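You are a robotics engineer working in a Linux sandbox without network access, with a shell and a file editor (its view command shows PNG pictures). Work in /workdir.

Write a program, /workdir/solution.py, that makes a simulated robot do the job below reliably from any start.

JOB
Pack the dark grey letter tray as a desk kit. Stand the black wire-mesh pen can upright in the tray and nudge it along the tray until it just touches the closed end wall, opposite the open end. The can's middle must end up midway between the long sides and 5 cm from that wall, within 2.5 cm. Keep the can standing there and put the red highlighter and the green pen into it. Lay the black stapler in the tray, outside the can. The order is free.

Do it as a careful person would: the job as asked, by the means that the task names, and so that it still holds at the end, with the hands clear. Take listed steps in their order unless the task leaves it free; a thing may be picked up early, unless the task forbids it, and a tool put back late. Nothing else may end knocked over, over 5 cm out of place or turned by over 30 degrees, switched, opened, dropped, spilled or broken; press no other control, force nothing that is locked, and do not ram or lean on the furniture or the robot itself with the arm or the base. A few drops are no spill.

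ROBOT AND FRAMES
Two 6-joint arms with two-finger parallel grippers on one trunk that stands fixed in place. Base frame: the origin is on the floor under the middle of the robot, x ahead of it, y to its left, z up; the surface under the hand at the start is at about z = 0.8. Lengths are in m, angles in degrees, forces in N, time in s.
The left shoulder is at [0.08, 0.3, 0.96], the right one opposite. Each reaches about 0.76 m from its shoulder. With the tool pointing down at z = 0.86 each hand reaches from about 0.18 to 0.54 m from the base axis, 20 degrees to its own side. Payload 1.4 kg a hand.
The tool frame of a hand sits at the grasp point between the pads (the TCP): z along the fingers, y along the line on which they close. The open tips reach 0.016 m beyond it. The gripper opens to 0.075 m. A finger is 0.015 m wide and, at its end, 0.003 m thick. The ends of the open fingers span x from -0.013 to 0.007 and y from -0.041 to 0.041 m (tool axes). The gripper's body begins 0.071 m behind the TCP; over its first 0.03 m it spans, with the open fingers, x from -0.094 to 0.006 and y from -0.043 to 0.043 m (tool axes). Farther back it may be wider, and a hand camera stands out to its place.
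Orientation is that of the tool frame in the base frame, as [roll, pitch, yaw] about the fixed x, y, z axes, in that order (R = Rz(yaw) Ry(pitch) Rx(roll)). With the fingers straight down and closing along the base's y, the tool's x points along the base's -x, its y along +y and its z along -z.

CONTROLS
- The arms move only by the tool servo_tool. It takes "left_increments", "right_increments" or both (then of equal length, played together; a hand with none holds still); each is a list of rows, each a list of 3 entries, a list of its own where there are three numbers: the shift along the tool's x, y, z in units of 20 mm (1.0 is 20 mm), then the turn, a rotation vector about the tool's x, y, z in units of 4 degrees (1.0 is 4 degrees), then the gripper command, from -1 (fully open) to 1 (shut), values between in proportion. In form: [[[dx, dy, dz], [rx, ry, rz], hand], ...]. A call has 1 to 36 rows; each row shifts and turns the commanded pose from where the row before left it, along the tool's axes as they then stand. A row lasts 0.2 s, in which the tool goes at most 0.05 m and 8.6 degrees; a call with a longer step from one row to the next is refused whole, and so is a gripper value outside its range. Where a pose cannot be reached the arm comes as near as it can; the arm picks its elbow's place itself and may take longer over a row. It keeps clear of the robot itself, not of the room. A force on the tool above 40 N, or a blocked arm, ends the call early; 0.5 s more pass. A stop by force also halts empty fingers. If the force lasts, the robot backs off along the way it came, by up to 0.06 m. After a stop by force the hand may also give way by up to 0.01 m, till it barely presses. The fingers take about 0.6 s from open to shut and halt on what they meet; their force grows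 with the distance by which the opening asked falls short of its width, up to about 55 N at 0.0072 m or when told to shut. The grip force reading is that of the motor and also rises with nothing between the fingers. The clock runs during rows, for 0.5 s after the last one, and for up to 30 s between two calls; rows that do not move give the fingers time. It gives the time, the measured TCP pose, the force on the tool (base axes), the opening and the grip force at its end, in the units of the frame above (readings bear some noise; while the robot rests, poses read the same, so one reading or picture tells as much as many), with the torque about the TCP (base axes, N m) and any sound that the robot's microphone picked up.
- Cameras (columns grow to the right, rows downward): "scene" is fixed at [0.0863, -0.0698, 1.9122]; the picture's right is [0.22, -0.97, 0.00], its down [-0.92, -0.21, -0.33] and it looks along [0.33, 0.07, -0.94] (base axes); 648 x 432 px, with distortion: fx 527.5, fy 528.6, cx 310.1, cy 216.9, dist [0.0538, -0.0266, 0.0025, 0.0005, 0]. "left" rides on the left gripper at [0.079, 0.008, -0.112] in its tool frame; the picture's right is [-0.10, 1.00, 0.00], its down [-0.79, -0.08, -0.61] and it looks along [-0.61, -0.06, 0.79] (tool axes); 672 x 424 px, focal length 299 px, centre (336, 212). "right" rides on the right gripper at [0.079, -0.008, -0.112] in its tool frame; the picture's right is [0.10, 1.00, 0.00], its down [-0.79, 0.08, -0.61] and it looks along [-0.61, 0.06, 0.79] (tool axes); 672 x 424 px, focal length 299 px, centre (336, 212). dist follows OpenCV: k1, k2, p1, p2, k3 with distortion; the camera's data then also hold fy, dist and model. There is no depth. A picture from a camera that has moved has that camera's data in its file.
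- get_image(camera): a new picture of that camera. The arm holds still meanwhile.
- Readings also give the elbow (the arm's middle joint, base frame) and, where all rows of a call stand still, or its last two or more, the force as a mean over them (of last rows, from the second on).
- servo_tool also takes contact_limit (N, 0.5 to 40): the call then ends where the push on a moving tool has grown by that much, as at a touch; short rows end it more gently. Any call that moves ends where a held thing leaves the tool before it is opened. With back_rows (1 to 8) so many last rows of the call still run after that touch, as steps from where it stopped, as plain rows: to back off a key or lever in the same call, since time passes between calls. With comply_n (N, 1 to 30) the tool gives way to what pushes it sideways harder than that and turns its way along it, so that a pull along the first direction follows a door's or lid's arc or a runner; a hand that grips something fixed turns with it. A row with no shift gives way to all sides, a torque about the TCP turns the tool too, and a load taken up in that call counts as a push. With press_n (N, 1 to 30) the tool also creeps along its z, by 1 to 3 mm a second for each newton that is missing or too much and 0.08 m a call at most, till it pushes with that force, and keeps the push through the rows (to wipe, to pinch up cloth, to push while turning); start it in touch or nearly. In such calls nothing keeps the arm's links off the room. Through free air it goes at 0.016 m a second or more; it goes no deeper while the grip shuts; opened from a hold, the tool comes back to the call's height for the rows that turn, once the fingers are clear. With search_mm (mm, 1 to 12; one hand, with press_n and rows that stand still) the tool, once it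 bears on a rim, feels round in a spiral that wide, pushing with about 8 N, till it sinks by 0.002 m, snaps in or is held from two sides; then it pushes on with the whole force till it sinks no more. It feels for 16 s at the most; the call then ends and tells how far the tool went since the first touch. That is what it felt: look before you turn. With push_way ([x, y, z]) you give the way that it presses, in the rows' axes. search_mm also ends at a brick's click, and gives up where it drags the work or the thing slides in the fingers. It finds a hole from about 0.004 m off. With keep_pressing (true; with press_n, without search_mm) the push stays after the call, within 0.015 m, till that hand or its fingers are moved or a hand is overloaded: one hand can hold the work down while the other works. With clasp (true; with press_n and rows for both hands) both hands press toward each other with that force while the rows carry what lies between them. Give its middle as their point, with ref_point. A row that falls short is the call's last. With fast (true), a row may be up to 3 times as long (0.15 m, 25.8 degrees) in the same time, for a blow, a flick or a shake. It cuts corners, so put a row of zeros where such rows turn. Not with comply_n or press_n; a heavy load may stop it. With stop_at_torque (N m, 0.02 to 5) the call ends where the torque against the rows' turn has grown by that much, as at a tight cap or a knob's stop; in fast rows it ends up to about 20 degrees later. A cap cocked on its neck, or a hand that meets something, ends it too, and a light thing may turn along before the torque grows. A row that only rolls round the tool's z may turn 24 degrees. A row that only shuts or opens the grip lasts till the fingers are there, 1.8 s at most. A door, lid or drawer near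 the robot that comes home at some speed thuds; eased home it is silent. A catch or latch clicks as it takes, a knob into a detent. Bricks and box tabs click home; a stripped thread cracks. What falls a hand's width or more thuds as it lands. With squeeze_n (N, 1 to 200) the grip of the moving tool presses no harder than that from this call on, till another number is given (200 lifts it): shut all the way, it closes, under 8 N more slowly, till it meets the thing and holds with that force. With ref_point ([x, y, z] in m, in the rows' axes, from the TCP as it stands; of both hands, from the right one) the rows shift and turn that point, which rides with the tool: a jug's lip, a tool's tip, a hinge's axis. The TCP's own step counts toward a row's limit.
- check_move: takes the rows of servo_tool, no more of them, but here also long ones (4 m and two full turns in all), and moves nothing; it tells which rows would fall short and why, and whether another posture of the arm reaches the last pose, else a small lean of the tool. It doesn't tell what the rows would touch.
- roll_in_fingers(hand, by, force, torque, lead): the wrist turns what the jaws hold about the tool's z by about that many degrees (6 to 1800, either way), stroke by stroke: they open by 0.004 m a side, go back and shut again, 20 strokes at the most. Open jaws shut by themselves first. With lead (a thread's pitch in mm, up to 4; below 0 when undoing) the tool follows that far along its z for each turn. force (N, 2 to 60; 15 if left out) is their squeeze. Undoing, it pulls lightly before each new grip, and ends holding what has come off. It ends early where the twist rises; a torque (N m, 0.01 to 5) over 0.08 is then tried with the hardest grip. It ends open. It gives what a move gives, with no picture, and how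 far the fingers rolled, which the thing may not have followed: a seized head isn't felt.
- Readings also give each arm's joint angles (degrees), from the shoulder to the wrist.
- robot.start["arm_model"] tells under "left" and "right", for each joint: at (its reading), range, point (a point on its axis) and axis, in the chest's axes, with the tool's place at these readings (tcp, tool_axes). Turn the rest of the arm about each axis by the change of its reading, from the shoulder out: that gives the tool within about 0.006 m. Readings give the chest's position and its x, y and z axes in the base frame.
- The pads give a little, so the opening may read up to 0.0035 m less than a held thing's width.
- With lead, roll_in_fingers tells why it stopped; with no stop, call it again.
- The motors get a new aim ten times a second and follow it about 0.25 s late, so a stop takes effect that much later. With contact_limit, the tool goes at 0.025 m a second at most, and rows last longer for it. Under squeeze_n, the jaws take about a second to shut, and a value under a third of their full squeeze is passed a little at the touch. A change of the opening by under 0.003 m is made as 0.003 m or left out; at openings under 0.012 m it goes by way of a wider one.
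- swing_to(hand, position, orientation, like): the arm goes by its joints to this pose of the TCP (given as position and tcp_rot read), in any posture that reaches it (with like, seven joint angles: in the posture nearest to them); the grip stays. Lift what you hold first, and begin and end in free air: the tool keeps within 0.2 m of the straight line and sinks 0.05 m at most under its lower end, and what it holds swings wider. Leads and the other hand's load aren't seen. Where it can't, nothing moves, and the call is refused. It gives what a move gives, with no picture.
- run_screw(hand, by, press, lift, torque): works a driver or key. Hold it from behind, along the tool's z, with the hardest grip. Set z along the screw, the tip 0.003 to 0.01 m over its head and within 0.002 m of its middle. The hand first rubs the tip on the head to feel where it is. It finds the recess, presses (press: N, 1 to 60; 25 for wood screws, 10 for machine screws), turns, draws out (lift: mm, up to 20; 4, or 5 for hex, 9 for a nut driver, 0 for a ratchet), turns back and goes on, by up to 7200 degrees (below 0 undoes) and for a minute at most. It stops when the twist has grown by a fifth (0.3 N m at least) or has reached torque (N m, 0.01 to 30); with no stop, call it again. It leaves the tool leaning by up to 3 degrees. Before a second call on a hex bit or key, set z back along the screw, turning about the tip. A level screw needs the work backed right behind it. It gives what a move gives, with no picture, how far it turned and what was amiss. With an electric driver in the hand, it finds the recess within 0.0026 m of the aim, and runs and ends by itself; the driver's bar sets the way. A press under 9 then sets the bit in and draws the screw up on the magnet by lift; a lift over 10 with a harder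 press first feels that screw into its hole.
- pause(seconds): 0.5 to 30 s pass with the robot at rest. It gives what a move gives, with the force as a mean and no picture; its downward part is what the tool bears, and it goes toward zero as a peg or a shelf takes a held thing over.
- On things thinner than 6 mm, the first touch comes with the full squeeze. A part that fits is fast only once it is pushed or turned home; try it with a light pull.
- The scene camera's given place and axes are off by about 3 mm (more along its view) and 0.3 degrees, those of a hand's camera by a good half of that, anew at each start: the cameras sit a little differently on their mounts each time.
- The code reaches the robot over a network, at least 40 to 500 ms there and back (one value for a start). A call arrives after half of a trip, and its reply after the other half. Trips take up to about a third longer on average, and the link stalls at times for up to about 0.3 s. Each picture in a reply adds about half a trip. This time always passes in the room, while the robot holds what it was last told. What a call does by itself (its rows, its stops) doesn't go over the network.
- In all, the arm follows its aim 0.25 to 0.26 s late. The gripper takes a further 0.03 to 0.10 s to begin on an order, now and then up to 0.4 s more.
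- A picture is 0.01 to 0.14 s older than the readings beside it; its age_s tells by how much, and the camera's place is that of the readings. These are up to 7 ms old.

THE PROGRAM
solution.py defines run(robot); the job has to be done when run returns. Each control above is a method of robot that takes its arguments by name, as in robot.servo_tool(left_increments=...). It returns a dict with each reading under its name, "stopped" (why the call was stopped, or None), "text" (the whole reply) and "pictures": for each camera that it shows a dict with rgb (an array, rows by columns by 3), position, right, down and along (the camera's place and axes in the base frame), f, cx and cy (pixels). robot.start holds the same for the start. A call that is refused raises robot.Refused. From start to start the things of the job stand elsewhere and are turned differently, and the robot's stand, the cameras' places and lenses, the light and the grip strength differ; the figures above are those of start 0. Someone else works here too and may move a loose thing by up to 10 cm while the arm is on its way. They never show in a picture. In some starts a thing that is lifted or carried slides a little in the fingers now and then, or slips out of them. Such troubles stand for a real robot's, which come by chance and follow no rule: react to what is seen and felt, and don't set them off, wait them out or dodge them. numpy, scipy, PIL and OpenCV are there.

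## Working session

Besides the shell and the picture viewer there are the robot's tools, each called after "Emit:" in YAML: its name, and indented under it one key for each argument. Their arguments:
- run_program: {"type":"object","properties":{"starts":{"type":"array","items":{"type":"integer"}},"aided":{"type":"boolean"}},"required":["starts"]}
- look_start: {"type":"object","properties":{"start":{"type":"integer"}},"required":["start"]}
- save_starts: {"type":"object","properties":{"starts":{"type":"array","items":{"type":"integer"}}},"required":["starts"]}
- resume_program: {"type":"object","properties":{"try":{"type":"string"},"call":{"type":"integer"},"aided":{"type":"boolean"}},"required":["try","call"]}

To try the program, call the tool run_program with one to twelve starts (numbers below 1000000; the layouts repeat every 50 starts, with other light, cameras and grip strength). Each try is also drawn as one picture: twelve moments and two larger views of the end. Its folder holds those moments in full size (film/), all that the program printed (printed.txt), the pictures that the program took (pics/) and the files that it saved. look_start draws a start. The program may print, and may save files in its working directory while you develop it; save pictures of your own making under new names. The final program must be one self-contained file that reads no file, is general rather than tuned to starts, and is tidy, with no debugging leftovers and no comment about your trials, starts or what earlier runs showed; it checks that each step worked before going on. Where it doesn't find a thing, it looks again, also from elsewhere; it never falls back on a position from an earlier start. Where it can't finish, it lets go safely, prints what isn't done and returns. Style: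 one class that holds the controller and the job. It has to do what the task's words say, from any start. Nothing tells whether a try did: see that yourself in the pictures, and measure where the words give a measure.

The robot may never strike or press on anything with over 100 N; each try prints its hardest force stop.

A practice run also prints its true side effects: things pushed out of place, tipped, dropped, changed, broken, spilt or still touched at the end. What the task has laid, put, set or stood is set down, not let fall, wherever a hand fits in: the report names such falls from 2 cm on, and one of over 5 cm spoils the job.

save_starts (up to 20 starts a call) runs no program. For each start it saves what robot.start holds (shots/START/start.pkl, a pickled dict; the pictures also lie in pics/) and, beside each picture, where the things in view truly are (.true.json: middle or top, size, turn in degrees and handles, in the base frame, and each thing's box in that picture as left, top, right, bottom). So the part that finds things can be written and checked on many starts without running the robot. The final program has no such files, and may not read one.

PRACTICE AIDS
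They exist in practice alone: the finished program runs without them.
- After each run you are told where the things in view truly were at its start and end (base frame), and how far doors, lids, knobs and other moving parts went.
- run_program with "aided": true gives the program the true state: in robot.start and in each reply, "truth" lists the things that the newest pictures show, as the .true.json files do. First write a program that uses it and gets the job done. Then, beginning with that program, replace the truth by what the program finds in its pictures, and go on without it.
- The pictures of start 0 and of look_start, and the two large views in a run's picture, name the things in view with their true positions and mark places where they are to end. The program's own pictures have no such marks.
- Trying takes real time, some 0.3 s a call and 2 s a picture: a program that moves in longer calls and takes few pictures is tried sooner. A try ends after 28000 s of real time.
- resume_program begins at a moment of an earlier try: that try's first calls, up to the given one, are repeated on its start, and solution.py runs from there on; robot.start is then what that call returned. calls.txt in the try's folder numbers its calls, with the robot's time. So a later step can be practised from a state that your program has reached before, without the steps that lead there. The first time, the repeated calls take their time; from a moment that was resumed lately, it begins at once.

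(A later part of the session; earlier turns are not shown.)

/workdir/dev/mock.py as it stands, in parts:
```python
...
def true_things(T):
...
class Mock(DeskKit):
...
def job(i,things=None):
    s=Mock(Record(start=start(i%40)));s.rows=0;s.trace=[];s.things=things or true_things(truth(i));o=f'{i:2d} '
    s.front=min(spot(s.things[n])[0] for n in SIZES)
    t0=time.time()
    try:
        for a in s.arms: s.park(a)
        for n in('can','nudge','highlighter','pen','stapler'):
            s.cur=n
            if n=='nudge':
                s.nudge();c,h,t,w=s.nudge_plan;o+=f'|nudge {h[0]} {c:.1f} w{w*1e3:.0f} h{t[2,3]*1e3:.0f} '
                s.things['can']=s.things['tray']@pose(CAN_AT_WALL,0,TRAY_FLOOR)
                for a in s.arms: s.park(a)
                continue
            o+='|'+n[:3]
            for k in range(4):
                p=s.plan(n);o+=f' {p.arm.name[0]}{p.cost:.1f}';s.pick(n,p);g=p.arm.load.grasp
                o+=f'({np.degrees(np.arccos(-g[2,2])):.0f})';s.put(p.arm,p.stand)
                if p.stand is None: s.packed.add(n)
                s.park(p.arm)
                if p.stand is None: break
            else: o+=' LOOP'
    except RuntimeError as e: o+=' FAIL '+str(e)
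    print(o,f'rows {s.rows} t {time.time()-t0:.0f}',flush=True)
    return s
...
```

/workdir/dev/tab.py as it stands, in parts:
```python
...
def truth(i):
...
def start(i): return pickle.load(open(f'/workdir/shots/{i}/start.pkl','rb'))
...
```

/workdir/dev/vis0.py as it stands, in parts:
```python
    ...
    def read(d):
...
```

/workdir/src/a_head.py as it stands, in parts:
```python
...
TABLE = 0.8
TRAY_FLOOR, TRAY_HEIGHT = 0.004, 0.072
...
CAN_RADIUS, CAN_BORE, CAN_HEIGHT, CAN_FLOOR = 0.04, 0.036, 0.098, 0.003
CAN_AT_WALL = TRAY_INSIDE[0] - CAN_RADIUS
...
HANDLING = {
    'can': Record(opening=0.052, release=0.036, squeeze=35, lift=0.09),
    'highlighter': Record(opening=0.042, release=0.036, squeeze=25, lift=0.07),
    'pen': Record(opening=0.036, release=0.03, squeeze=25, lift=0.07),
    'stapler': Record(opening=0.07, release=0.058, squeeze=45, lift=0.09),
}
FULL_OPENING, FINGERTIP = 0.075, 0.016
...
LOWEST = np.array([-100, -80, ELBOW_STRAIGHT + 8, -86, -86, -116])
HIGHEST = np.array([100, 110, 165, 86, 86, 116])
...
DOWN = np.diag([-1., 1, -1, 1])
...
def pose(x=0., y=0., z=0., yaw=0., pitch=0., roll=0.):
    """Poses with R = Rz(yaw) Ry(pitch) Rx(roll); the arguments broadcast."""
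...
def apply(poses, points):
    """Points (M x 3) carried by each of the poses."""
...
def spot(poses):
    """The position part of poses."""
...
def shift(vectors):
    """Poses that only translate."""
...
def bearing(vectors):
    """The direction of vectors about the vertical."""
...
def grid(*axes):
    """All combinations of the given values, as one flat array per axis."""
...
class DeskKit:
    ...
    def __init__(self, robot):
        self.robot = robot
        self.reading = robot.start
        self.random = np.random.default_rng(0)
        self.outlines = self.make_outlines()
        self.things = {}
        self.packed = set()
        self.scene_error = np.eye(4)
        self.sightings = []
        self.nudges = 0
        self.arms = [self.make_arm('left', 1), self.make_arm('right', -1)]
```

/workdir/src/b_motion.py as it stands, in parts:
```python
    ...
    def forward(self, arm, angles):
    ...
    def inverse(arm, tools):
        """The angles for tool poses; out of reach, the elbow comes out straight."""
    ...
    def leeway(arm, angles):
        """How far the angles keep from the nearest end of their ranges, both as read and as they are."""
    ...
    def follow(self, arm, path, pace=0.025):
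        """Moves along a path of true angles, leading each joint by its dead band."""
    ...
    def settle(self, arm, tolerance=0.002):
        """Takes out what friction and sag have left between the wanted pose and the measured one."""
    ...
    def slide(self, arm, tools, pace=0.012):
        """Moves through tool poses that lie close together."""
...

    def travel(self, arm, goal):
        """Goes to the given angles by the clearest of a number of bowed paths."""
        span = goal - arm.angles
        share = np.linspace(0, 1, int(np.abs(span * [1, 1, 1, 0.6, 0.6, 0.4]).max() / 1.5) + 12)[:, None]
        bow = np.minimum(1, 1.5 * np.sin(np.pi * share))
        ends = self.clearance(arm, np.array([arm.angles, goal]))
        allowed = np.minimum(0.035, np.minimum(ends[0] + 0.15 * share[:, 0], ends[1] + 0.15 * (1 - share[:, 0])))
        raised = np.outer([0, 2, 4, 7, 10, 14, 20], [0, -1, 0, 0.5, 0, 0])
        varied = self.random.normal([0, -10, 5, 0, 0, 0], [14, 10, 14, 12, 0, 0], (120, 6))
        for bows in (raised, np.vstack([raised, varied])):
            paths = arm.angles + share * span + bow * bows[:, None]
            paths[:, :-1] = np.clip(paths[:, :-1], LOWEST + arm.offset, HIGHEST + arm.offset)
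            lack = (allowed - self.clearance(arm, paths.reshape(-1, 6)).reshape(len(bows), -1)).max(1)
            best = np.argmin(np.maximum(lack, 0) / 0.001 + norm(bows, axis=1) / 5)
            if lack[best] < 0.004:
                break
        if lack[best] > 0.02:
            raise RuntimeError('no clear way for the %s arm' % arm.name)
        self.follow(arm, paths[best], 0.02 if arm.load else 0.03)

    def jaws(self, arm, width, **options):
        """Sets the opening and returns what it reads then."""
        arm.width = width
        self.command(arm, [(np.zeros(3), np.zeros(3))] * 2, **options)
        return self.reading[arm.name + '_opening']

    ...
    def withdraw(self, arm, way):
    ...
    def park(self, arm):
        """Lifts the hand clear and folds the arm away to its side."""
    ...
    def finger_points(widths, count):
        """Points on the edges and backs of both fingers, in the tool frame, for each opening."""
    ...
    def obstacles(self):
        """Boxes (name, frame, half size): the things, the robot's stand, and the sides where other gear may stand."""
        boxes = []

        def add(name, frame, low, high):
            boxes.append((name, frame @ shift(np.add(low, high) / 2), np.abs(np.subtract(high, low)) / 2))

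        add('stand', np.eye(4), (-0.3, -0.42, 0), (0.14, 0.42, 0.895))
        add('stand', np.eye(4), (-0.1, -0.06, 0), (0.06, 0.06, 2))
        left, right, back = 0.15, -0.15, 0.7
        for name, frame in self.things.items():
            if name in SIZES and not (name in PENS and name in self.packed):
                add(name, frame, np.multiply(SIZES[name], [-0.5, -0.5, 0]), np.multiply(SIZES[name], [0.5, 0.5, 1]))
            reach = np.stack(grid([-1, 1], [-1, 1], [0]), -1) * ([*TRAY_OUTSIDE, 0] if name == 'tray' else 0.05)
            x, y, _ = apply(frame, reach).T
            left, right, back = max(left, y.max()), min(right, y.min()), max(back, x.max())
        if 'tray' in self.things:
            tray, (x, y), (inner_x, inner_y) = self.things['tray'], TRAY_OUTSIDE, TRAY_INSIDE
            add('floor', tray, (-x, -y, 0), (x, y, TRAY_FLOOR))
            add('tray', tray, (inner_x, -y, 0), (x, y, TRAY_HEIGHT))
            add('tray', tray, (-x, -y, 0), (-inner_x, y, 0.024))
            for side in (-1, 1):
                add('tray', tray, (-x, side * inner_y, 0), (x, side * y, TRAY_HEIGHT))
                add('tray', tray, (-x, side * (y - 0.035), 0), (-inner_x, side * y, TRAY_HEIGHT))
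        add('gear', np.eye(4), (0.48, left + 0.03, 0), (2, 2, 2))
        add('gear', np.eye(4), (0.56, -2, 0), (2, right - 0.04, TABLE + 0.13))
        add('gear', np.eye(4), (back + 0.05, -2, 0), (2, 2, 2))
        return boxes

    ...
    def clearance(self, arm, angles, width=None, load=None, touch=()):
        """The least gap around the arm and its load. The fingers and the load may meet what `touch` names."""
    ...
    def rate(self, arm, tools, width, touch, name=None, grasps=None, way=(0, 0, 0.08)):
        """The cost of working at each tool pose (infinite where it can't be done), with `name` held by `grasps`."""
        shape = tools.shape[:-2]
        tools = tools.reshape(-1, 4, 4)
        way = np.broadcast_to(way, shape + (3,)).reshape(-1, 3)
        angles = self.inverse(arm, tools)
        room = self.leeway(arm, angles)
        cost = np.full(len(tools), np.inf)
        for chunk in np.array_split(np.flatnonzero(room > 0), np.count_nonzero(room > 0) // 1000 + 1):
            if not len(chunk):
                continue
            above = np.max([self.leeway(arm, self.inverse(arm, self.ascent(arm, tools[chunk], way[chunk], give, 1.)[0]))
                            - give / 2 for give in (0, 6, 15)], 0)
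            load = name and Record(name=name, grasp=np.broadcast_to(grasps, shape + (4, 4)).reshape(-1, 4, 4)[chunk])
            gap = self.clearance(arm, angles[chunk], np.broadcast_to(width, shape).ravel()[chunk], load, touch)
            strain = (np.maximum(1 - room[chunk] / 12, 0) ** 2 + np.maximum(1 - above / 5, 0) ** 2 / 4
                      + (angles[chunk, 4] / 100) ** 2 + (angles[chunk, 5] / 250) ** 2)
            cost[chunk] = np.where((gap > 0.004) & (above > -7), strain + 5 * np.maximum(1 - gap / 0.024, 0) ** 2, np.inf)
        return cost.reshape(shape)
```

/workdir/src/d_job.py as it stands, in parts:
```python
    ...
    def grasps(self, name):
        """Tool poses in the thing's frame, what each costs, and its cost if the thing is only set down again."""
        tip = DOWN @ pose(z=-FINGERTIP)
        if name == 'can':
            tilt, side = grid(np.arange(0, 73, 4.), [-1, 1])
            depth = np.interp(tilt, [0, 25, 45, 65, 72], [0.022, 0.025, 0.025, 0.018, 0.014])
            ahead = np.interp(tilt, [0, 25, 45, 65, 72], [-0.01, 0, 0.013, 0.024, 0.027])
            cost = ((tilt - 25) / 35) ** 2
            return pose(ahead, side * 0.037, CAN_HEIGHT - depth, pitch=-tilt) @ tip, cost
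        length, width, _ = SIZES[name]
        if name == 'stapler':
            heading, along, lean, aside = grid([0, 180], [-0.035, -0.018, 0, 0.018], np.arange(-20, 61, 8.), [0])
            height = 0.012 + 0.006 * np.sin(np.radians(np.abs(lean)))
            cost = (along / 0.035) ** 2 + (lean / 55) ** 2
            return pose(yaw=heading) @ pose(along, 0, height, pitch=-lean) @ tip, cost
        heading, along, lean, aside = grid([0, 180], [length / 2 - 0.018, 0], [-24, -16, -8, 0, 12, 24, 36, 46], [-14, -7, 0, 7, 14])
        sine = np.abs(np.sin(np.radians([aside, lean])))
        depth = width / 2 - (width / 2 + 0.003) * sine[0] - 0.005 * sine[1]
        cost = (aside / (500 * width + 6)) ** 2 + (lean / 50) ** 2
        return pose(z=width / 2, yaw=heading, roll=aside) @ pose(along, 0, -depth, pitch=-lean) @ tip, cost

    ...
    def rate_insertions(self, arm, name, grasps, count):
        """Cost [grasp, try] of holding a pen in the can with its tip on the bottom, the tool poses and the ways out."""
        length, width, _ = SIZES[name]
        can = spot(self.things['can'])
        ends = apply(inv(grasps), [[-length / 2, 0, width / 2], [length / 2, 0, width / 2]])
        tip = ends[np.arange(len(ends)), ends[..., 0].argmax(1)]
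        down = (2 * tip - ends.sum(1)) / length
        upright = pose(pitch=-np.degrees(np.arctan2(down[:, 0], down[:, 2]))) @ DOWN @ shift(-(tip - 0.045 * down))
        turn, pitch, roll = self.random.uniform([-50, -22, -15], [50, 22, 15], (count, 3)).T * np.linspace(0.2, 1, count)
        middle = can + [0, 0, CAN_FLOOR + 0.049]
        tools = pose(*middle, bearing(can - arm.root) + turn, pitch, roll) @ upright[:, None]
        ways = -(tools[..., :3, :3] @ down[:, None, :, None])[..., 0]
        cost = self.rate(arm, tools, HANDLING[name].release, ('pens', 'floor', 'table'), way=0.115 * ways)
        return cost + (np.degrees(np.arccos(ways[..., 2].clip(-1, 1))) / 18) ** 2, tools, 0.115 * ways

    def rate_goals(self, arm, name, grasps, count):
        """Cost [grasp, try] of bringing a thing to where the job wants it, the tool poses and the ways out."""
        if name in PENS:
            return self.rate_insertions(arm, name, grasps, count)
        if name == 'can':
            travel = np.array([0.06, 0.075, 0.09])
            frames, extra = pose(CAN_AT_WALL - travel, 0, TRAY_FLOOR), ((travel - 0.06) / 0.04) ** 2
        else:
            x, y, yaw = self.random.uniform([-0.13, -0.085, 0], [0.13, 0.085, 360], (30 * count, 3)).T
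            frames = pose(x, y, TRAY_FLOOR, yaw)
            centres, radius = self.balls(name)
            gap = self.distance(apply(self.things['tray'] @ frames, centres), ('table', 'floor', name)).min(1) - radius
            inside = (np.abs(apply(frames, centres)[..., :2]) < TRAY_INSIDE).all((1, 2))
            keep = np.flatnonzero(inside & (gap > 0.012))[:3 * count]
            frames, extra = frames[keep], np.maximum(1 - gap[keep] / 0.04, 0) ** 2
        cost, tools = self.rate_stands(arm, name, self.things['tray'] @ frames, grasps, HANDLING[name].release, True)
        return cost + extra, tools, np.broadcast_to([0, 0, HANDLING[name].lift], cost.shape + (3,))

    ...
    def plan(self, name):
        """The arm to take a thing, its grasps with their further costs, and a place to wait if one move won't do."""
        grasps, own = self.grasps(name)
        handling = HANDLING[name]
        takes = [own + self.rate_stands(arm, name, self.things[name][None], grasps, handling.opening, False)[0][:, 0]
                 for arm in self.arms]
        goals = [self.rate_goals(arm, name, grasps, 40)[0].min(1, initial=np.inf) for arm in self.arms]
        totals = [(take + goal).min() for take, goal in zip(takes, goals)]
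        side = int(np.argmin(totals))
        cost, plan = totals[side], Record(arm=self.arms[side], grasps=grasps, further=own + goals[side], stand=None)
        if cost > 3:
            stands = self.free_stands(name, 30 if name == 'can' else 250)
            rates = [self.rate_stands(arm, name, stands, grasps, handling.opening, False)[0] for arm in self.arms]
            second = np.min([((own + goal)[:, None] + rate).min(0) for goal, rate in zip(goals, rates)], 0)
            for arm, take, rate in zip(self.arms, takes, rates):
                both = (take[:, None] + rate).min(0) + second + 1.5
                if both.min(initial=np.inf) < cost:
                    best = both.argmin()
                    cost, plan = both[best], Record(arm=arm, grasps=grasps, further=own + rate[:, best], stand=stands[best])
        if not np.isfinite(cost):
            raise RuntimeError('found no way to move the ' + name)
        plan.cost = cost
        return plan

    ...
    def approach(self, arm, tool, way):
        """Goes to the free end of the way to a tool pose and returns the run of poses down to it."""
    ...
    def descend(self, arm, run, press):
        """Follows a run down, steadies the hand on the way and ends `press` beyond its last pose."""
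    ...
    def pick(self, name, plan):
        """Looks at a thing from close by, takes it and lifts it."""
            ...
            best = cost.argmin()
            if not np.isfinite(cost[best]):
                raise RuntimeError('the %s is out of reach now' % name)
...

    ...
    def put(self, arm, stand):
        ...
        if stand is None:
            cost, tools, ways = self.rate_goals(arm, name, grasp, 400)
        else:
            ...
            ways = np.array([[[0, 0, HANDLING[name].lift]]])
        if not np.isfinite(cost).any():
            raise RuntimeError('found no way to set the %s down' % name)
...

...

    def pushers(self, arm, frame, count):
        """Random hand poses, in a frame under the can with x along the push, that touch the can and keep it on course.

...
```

View /workdir/v/a.png

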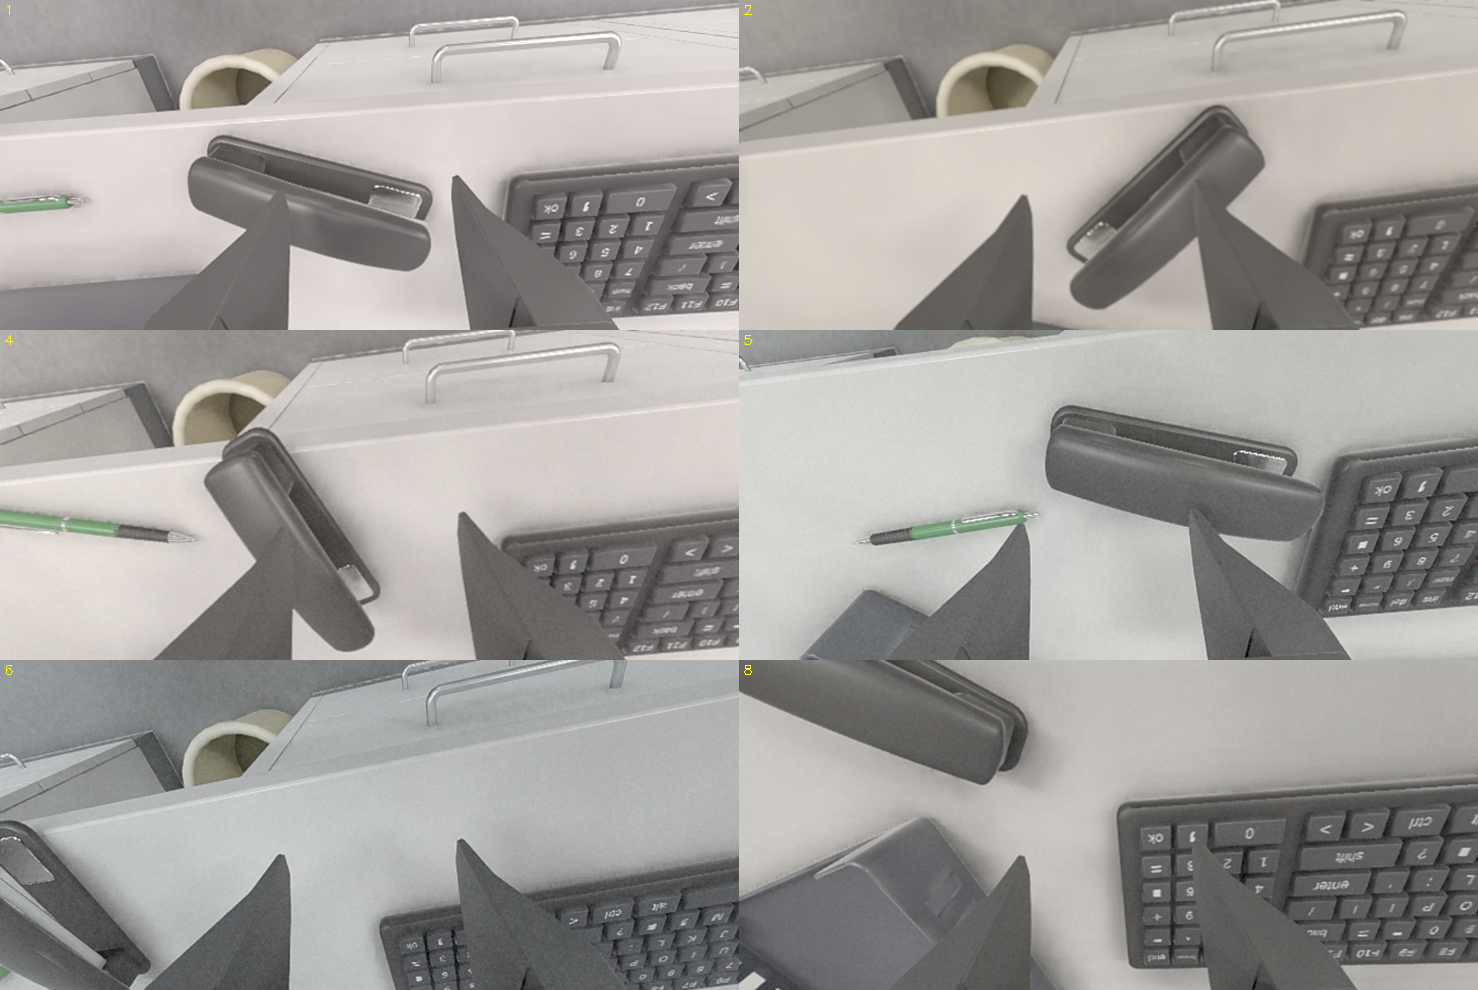

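```bash
cd /workdir; export OMP_NUM_THREADS=1 OPENBLAS_NUM_THREADS=1; python3 - <<'E'
def rep(f,a,b):
    s=open(f).read();assert s.count(a)==1,(a,s.count(a));open(f,'w').write(s.replace(a,b))
J='src/d_job.py';M='src/b_motion.py'
rep(J,"""            heading, along, lean, aside = grid([0, 180], [-0.035, -0.018, 0, 0.018], np.arange(-20, 61, 8.), [0])
            height = 0.012 + 0.006 * np.sin(np.radians(np.abs(lean)))
            cost = (along / 0.035) ** 2 + (lean / 55) ** 2
""","""            heading, along, lean = grid([0, 180], [-0.012, 0, 0.015, 0.03], [-20, -10, 0, 10, 20, 30, 38, 44, 49, 53])
            height = np.interp(lean, [30, 53], [0.026, 0.034])
            cost = ((along - 0.004) / 0.03) ** 2 + (lean / 55) ** 2
""")
rep(J,"""            travel = np.array([0.06, 0.075, 0.09])
            frames, extra = pose(CAN_AT_WALL - travel, 0, TRAY_FLOOR), ((travel - 0.06) / 0.04) ** 2
        else:
            x, y, yaw = self.random.uniform([-0.13, -0.085, 0], [0.13, 0.085, 360], (30 * count, 3)).T
""","""            travel = np.array([0.045, 0.055, 0.065, 0.08, 0.095])
            frames, extra = pose(CAN_AT_WALL - travel, 0, TRAY_FLOOR), ((travel - 0.068) / 0.025) ** 2
        else:
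            x, y, yaw = np.random.default_rng(1).uniform([-0.13, -0.085, 0], [0.13, 0.085, 360], (10 * count, 3)).T
""")
rep(J,"keep = np.flatnonzero(inside & (gap > 0.012))[:3 * count]","keep = inside & (gap > 0.008)")
rep(J,"self.random.uniform([-50, -22, -15], [50, 22, 15], (count, 3)).T * np.linspace(0.2, 1, count)","np.random.default_rng(1).normal(0, [20, 10, 6], (min(count, 150), 3)).T")
rep(J,"""        goals = [self.rate_goals(arm, name, grasps, 40)[0].min(1, initial=np.inf) for arm in self.arms]
        totals = [(take + goal).min() for take, goal in zip(takes, goals)]
""","""        for count in (40, 600):
            goals = [self.rate_goals(arm, name, grasps, count)[0].min(1, initial=np.inf) for arm in self.arms]
            totals = [(take + goal).min() for take, goal in zip(takes, goals)]
            if min(totals) < 2 or name != 'stapler':
                break
""")
rep(J,"self.rate_goals(arm, name, grasp, 400)","self.rate_goals(arm, name, grasp, 1500)")
rep(M,"""        add('gear', np.eye(4), (0.48, left + 0.03, 0), (2, 2, 2))
""","""        add('gear', np.eye(4), (0.48, max(left + 0.03, 0.32), 0), (2, 2, 2))
        add('gear', np.eye(4), (0.68, left + 0.02, 0), (2, 2, TABLE + 0.2))
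""")
rep('dev/mock.py',"('can','nudge','highlighter','pen','stapler')","('can','nudge','stapler','highlighter','pen')")
E
(python3 dev/mock.py 1 2 4 6 9 11 > v/m1.txt 2>&1 & python3 dev/mock.py 13 15 18 21 25 32 > v/m2.txt 2>&1; wait); cat v/m1.txt v/m2.txt; python3 -c "
import sys;sys.path.insert(0,'dev');from tab import *
for i in (9,12,26):print(truth(i)['letter tray'])"
```

```text
 1 |can r0.4(44)|nudge l 1.9 w55 h79 |sta l2.1(49)|hig r1.6(8)|pen l0.8(16) rows 697 t 7
 2 |can r2.2(44) l0.3(40)|nudge l 3.3 w40 h90 |sta l5.5(49)|hig r3.1(24) l1.1(16)|pen l1.7(12) l0.2(8) rows 1085 t 12
 4 |can r2.2(32) l0.7(48) FAIL found no way to nudge the can rows 294 t 3
 6 |can r6.5(68) l0.9(52) FAIL found no way to nudge the can rows 341 t 4
 9 |can FAIL found no way to move the can rows 48 t 1
11 |can r2.2(32) l0.6(48)|nudge l 1.3 w39 h90  FAIL no clear way for the left arm rows 386 t 4
13 |can l0.3(44)|nudge l 3.5 w49 h83 |sta l4.1(49) FAIL no clear way for the left arm rows 425 t 5
15 |can r3.3(60) l0.3(44)|nudge l 1.8 w53 h80 |sta r2.6(49)|hig r2.9(24) l1.1(16)|pen r2.6(24) rows 1051 t 11
18 |can r2.6(52) l0.5(48)|nudge l 1.2 w41 h87  FAIL no clear way for the left arm rows 388 t 4
21 |can r1.7(20) l0.2(40)|nudge r 1.9 w34 h87 |sta l2.3(49)|hig l1.7(17)|pen l0.8(0) rows 903 t 9
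25 |can l0.3(44)|nudge l 1.0 w48 h93 |sta l5.4(20)|hig l3.6(12) l2.5(16)|pen l0.4(16) rows 812 t 9
32 |can l2.7(64)|nudge l 2.7 w41 h85 |sta l5.3(53)|hig r1.0(16)|pen l0.6(11) rows 751 t 8
{'name': 'letter tray', 'top': [0.809, 0.121, 0.804], 'size': [0.235, 0.325], 'yaw': 164.0}
{'name': 'letter tray', 'top': [0.654, -0.001, 0.804], 'size': [0.235, 0.325], 'yaw': -110.0}
{'name': 'letter tray', 'top': [0.649, -0.047, 0.804], 'size': [0.235, 0.325], 'yaw': -129.0}
```

```bash
cd /workdir; export OMP_NUM_THREADS=1 OPENBLAS_NUM_THREADS=1; cat > dev/d1.py <<'E'
import sys;sys.path.insert(0,'dev')
from mock import *
for i in (4,6):
    s=Mock(Record(start=start(i)));s.rows=0;s.trace=[];s.things=true_things(truth(i))
    for a in s.arms: s.park(a)
    s.things['can']=s.things['tray']@pose(CAN_AT_WALL-0.06,0,TRAY_FLOOR)
    start_=spot(s.things['can']);end=apply(s.things['tray'],[[CAN_AT_WALL+0.004,0,TRAY_FLOOR]])[0]
    frame,length=pose(*start_[:2],end[2],bearing(end-start_)),norm((end-start_)[:2]);arm=s.arms[0]
    t0=time.time();tools,w,cost=s.pushers(arm,frame,30000);print(i,len(cost),(w==0).sum(),time.time()-t0)
    q=s.inverse(arm,frame@pose(x=-0.018)@tools)
    g1=s.clearance(arm,q,w,None,('pens','table'));g2=s.clearance(arm,s.inverse(arm,frame@pose(x=length)@tools),w,None,('can','pens','table'))
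    lw=s.leeway(arm,q)
    for k in np.argsort(-np.minimum(g1,g2)-(lw>0))[:8]: print(q[k].round(),round(180-q[k,1:4].sum()),spot(tools[k]),w[k].round(3),cost[k].round(1),g1[k].round(4),g2[k].round(4),lw[k].round(1))
E
python3 dev/d1.py; cat > dev/d2.py <<'E'
import sys;sys.path.insert(0,'dev')
from mock import *
import traceback
for i in (11,13):
    s=job(i);a=s.arms[0];print(a.angles,spot(s.forward(a,a.angles)),a.load and a.load.name,s.clearance(a,np.array([a.angles,a.rest])))
E
python3 dev/d2.py
```

```text
4 718 258 1.5796477794647217
[-22.  65.  50.  -0.  10.  45.] 65 [-0.03   0.019  0.092] 0.046 2.5 0.0078 0.0214 28.4
[-26.  79.  26.  12.  28.  50.] 64 [-0.034  0.018  0.089] 0.042 2.6 0.0077 0.0202 4.2
[-21.  68.  42.   8.   7.  47.] 62 [-0.032  0.016  0.087] 0.054 2.3 0.0074 0.0195 20.7
[-15.  74.  25.  25.  -4.  38.] 56 [-0.013 -0.02   0.085] 0.0 3.1 -0.0008 0.0256 3.4
[-16.  71.  31.  21.  13. -33.] 57 [-0.016 -0.012  0.085] 0.0 3.8 -0.0013 0.0201 8.9
[-11.  75.  24.  26. -32.  63.] 54 [-0.022 -0.005  0.091] 0.0 4.2 -0.0014 0.0257 2.6
[-12.  70.  34.  19. -25.  53.] 57 [-0.016 -0.015  0.09 ] 0.0 4.2 -0.0014 0.0249 12.6
[-16.  70.  33.  19.  -3.  44.] 57 [-0.014 -0.02   0.087] 0.0 3.1 -0.0014 0.0249 11.3
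6 627 236 1.3489594459533691
[-24.  75.  29.  14.   7.  47.] 62 [-0.031  0.017  0.087] 0.054 2.4 0.0069 0.0162 7.4
[-17.  74.  26.  22.  10. -61.] 57 [-0.02  -0.011  0.092] 0.0 3.7 -0.0025 0.0221 4.4
[-19.  72.  35.  11.  15. -36.] 63 [-0.021 -0.014  0.088] 0.0 3.1 -0.003 0.0119 12.8
[-19.  75.  28.  15.  12. -28.] 62 [-0.021 -0.01   0.078] 0.0 2.9 -0.007 0.0176 6.2
[-15.  76.  26.  19. -20.  44.] 60 [-0.02  -0.014  0.083] 0.0 2.5 -0.0072 0.02 3.7
[-21.  70.  41.   2.  26. -32.] 67 [-0.02  -0.014  0.086] 0.0 2.5 -0.0079 0.0023 19.6
[-20.  68.  45.  -0.  21. -36.] 67 [-0.02  -0.014  0.088] 0.0 2.5 -0.0085 0.0027 23.0
[-17.  73.  33.  12.   4. -29.] 62 [-0.022 -0.004  0.078] 0.0 2.8 -0.0097 0.0164 11.0
11 |can r2.2(32) l0.6(48)|nudge l 1.3 w39 h90  FAIL no clear way for the left arm rows 386 t 4
[-13.871  56.512  45.692  20.129   0.808  -8.075] [0.711 0.135 0.947] None [0.032 0.022]
13 |can l0.3(44)|nudge l 3.5 w49 h83 |sta l4.1(49) FAIL no clear way for the left arm rows 425 t 5
[ -9.847  43.638  82.887 -17.317  -5.879   4.536] [0.694 0.176 0.933] None [0.002 0.022]
```

```bash
cd /workdir; export OMP_NUM_THREADS=1 OPENBLAS_NUM_THREADS=1; cat > dev/ed.py <<'E'
def rep(f,a,b):
    s=open(f).read();assert s.count(a)==1,(a,s.count(a));open(f,'w').write(s.replace(a,b))
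def cut(f,a,b,new):
    s=open(f).read();i=s.index(a);j=s.index(b,i) if b else len(s);open(f,'w').write(s[:i]+new+s[j:])
H='src/a_head.py';M='src/b_motion.py';V='src/c_vision.py';J='src/d_job.py';T='src/e_tail.py'
E
python3 - <<'E'
import sys;sys.path.insert(0,'dev')
from ed import *
cut(M,"    def travel(","    def jaws(",'''    def travel(self, arm, goal):
        """Goes to the given angles by the clearest of a number of paths: raised, swung early or late, or bowed."""
        span = goal - arm.angles
        share = np.linspace(0, 1, int(np.abs(span * [1, 1, 1, 0.6, 0.6, 0.4]).max() / 1.5) + 12)
        ends = self.clearance(arm, np.array([arm.angles, goal]))
        allowed = np.minimum(0.035, np.minimum(ends[0] + 0.15 * share, ends[1] + 0.15 * (1 - share)))
        rise = np.outer([0, 2, 4, 7, 10, 14, 20], [0, -1, 0, 0.5, 0, 0])
        stages = [(rise, np.zeros(7)), (np.repeat(rise[::2], 4, 0), np.tile([-0.8, -0.45, 0.45, 0.8], 4)),
                  (self.random.normal([0, -10, 5, 0, 0, 0], [8, 10, 14, 12, 0, 0], (100, 6)), self.random.uniform(-0.9, 0.9, 100))]
        options = []
        for bows, delays in stages:
            warp = np.multiply.outer(np.outer(delays, np.minimum(share, 1 - share)), [-1, 1, 1, 1, 1, 1])
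            bow = np.minimum(1, 1.5 * np.sin(np.pi * share))[:, None] * bows[:, None]
            paths = arm.angles + (share[:, None] + warp) * span + bow
            paths[:, :-1] = np.clip(paths[:, :-1], LOWEST + arm.offset, HIGHEST + arm.offset)
            lack = (allowed - self.clearance(arm, paths.reshape(-1, 6)).reshape(len(bows), -1)).max(1)
            options += zip(np.maximum(lack, 0) / 0.001 + norm(bows, axis=1) / 5 + np.abs(delays), lack, paths)
            _, lack, path = min(options, key=lambda option: option[0])
            if lack < 0.004:
                break
        if lack > 0.02:
            raise RuntimeError('no clear way for the %s arm' % arm.name)
        self.follow(arm, path, 0.02 if arm.load else 0.03)

''')
rep(M,"""            cost[chunk] = np.where((gap > 0.004) & (above > -7), strain + 5 * np.maximum(1 - gap / 0.024, 0) ** 2, np.inf)
""","""            squeeze = 5 * np.maximum(1 - gap / 0.024, 0) ** 2 + 2000 * np.maximum(0.004 - gap, 0)
            cost[chunk] = np.where(above > -7, strain + squeeze, np.inf)
""")
rep(M,"(infinite where it can't be done)","(over UNFIT where it can't be done)")
rep(H,"DOWN = ","UNFIT = 11\nDOWN = ")
rep(J,"        if not np.isfinite(cost):\n            raise RuntimeError('found no way to move","        if cost > 1.5 * UNFIT:\n            raise RuntimeError('found no way to move")
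rep(J,"if not np.isfinite(cost[best]):","if cost[best] > 1.5 * UNFIT:")
rep(J,"if not np.isfinite(cost).any():","if cost.min(initial=np.inf) > UNFIT:")
rep(J,"""            travel = np.array([0.045, 0.055, 0.065, 0.08, 0.095])
            frames, extra = pose(CAN_AT_WALL - travel, 0, TRAY_FLOOR), ((travel - 0.068) / 0.025) ** 2
""","""            frames, extra = self.can_stands
""")
rep(J,"""        handling = HANDLING[name]
        takes""","""        handling = HANDLING[name]
        if name == 'can':
            self.can_stands = self.rate_can_stands()
        takes""")
rep(H,"        self.nudges = 0\n","        self.can_stands = None\n        self.nudges = 0\n")
cut(J,"    def pushers(",None,'''    def rate_pushers(self, arm, frame, length, settings):
        """Costs and poses of hands behind the can, in a frame under the can with x along the push.

        Each row of `settings` holds tilt, swing, roll, opening and height of the tips. A good hand meets
        the can at two places, which keeps it on course, and meets it low and squarely.
        """
        tilt, swing, roll, width, height = settings.T
        heading = bearing(spot(frame) - arm.root) - bearing(frame[:3, 0]) - swing / 3
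        tools = pose(0, 0, height, heading, -tilt, swing) @ DOWN @ pose(z=-FINGERTIP, yaw=roll)
        cost = np.full(len(tools), np.inf)
        near = np.flatnonzero(self.leeway(arm, self.inverse(arm, frame @ pose(x=-0.035) @ tools)) > -3)
        ahead, aside, up = np.moveaxis(apply(tools[near], self.finger_points(width[near], 20)), -1, 0).astype(np.float32)

        def contact(lateral, top=CAN_HEIGHT):
            """Where along the push the can's middle is when the hand meets it, and how high they meet."""
            chord = CAN_RADIUS ** 2 - (aside - np.reshape(lateral, (-1, 1)).astype(np.float32)) ** 2
            middle = np.where((chord > 0) & (up < top), ahead + np.sqrt(np.abs(chord)), -1)
            return middle.max(1), up[np.arange(len(up)), middle.argmax(1)]

        laterals = np.arange(-0.032, 0.033, 0.002)
        curve = np.array([contact(lateral)[0] for lateral in laterals])
        guide = np.minimum(curve[:-8], curve[8:]) - curve[4:-4]
        lateral, guide = laterals[4:-4][guide.argmax(0)], guide.max(0)
        middle, level = contact(lateral)
        ramp = (contact(lateral, CAN_HEIGHT + 0.005)[0] - contact(lateral, CAN_HEIGHT - 0.005)[0]) / 0.01
        missed = np.maximum(contact(lateral - 0.008, CAN_HEIGHT - 0.005)[0], -0.1), np.maximum(contact(lateral + 0.008, CAN_HEIGHT - 0.005)[0], -0.1)
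        ramp = np.maximum(ramp, (middle - np.minimum(*missed)) / 0.005)
        good = (guide > 0.0006) & (guide < 0.006) & (ramp < 2.2) & (np.abs(middle) < 0.1)
        tools[near] = pose(-middle, -lateral) @ tools[near]
        near = near[good]
        cost[near] = (0.6 * ramp ** 2 + (level / 0.09) ** 2 + np.maximum(1 - guide / 0.0025, 0) ** 2)[good]
        cost[near] += self.rate(arm, frame @ pose(x=-RUN_UP) @ tools[near], width[near], ('can', 'pens', 'table')) / 2
        cost[near] += self.rate(arm, frame @ pose(x=length) @ tools[near], width[near], ('can', 'pens', 'table'))
        return cost, tools

    def plan_push(self, start, overshoot):
        """The best hand to push a can from `start` to the closed end: cost, arm, its first pose, opening and way."""
        end = apply(self.things['tray'], [[CAN_AT_WALL + overshoot, 0, TRAY_FLOOR]])[0]
        frame, length = pose(*start[:2], end[2], bearing(end - start)), norm((end - start)[:2])
        low, high = np.array([[0, -55, -112, 0.025, 0.03], [85, 55, 112, 0.06, CAN_HEIGHT - 0.008]])
        believed, self.things['can'] = self.things['can'], frame
        options = []
        for arm in self.arms:
            settings = self.random.uniform(low, high, (4000, 5))
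            for spread in (0.1, 0.05, 0.025, 0):
                cost, tools = self.rate_pushers(arm, frame, length, settings)
                best = np.argsort(cost)[:12]
                options.append(Record(cost=cost[best[0]], arm=arm, tool=frame @ tools[best[0]],
                                      width=settings[best[0], 3], way=frame[:3, 0], length=length))
                settings = np.clip(self.random.normal(np.tile(settings[best], (30, 1)), spread * (high - low)), low, high)
        self.things['can'] = believed
        return min(options, key=lambda option: option.cost)

    def rate_can_stands(self):
        """Places in the tray from which the can may be nudged home, and the cost of each nudge."""
        frames, costs = [], []
        for slant, length in ((0, 0.068), (0, 0.05), (30, 0.068), (-30, 0.068), (52, 0.072), (-52, 0.072)):
            frames.append(pose(CAN_AT_WALL, 0, TRAY_FLOOR, slant) @ pose(-length))
            push = self.plan_push(spot(self.things['tray'] @ frames[-1]), 0.004)
            costs.append(push.cost + (slant / 35) ** 2 + 0.5 * (length < 0.06))
        return np.array(frames), np.array(costs) - min(costs)

    def nudge(self):
        """Pushes the standing can along the tray until it meets the closed end."""
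        push = self.plan_push(spot(self.things['can']), 0.004 + 0.003 * min(self.nudges, 3))
        if push.cost > UNFIT:
            raise RuntimeError('found no way to nudge the can')
        arm, arm.width = push.arm, push.width
        self.nudge_plan = push
        lift = [0, 0, TABLE + CAN_HEIGHT + 0.05 - spot(push.tool)[2]]
        run = self.approach(arm, shift(-RUN_UP * push.way) @ push.tool, lift)
        if self.descend(arm, run, 0) > 0.009:
            raise RuntimeError('the fingers met something beside the can')
        self.settle(arm)
        self.slide(arm, shift(np.outer(np.linspace(-RUN_UP, push.length, 20), push.way)) @ push.tool, 0.004)
        self.settle(arm)
        self.nudges += 1
        self.things['can'] = shift(push.length * push.way) @ self.things['can']
        self.withdraw(arm, -0.012 * push.way)
        self.withdraw(arm, lift)

''')
rep(H,"UNFIT = 11\n","UNFIT = 11\nRUN_UP = 0.016\n")
rep('dev/mock.py',"""c,h,t,w=s.nudge_plan;o+=f'|nudge {h[0]} {c:.1f} w{w*1e3:.0f} h{t[2,3]*1e3:.0f} '""","""p=s.nudge_plan;o+=f'|nudge {p.arm.name[0]} {p.cost:.1f} w{p.width*1e3:.0f} h{p.tool[2,3]*1e3-804:.0f} t{np.degrees(np.arccos(-p.tool[2,2])):.0f} a{bearing(s.things["tray"][:3,:3].T@p.way):.0f} l{p.length*1e3:.0f}'""")
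E
(python3 dev/mock.py 1 2 4 6 9 11 > v/m1.txt 2>&1 & python3 dev/mock.py 13 15 18 21 25 32 > v/m2.txt 2>&1; wait); cat v/m1.txt v/m2.txt
```

```text
 1 |can r0.5(48)|nudge l 1.1 w49 h90 t49 a-0 l72|sta l2.1(49)|hig r1.6(8)|pen l0.8(16) rows 738 t 8
 2 |can r2.2(44) l0.2(40)|nudge l 1.4 w60 h96 t49 a-0 l54|sta l5.5(49)|hig r3.0(24) l1.1(16)|pen l1.7(12) l0.2(8) rows 1128 t 13
 4 |can r2.0(32) l0.4(48)|nudge l 1.4 w47 h90 t53 a-28 l71|sta l12.8(49) FAIL found no way to set the stapler down rows 472 t 7
 6 |can r4.7(68)|nudge l 1.9 w46 h87 t58 a-28 l71|sta l13.6(49) FAIL found no way to set the stapler down rows 359 t 5
 9 |can r2.9(32) l2.4(64)|nudge l 2.0 w57 h96 t69 a50 l75|sta FAIL found no way to move the stapler rows 420 t 6
11 |can r2.1(32) l0.6(48)|nudge l 1.0 w46 h91 t55 a0 l72|sta l0.4(20)|hig l3.1(16)|pen l1.8(0) l0.3(16) rows 976 t 14
13 |can l0.3(44)|nudge l 1.7 w49 h100 t53 a0 l72|sta l4.1(49)|hig r1.1(16)|pen l0.3(8) rows 736 t 9
15 |can r3.0(64)|nudge l 0.6 w58 h88 t34 a-28 l71|sta r2.6(49)|hig r2.9(24) l1.1(16)|pen r2.6(24) rows 962 t 9
18 |can r2.6(52) l0.4(48)|nudge l 0.8 w41 h90 t53 a0 l72|sta l1.2(38)|hig r3.0(0) l1.4(17)|pen r2.1(24) l0.2(16) rows 1165 t 15
21 |can r2.0(60)|nudge l 0.6 w56 h88 t36 a-28 l71|sta l2.3(49)|hig l1.7(17)|pen l0.8(0) rows 790 t 8
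25 |can l0.3(44)|nudge l 0.5 w56 h83 t42 a-0 l72|sta l5.4(20)|hig l3.6(12) l2.4(16)|pen l0.4(16) rows 829 t 10
32 |can l2.3(64)|nudge l 1.3 w54 h95 t52 a0 l54|sta l5.3(53)|hig r1.0(16)|pen l0.6(11) rows 719 t 8
```

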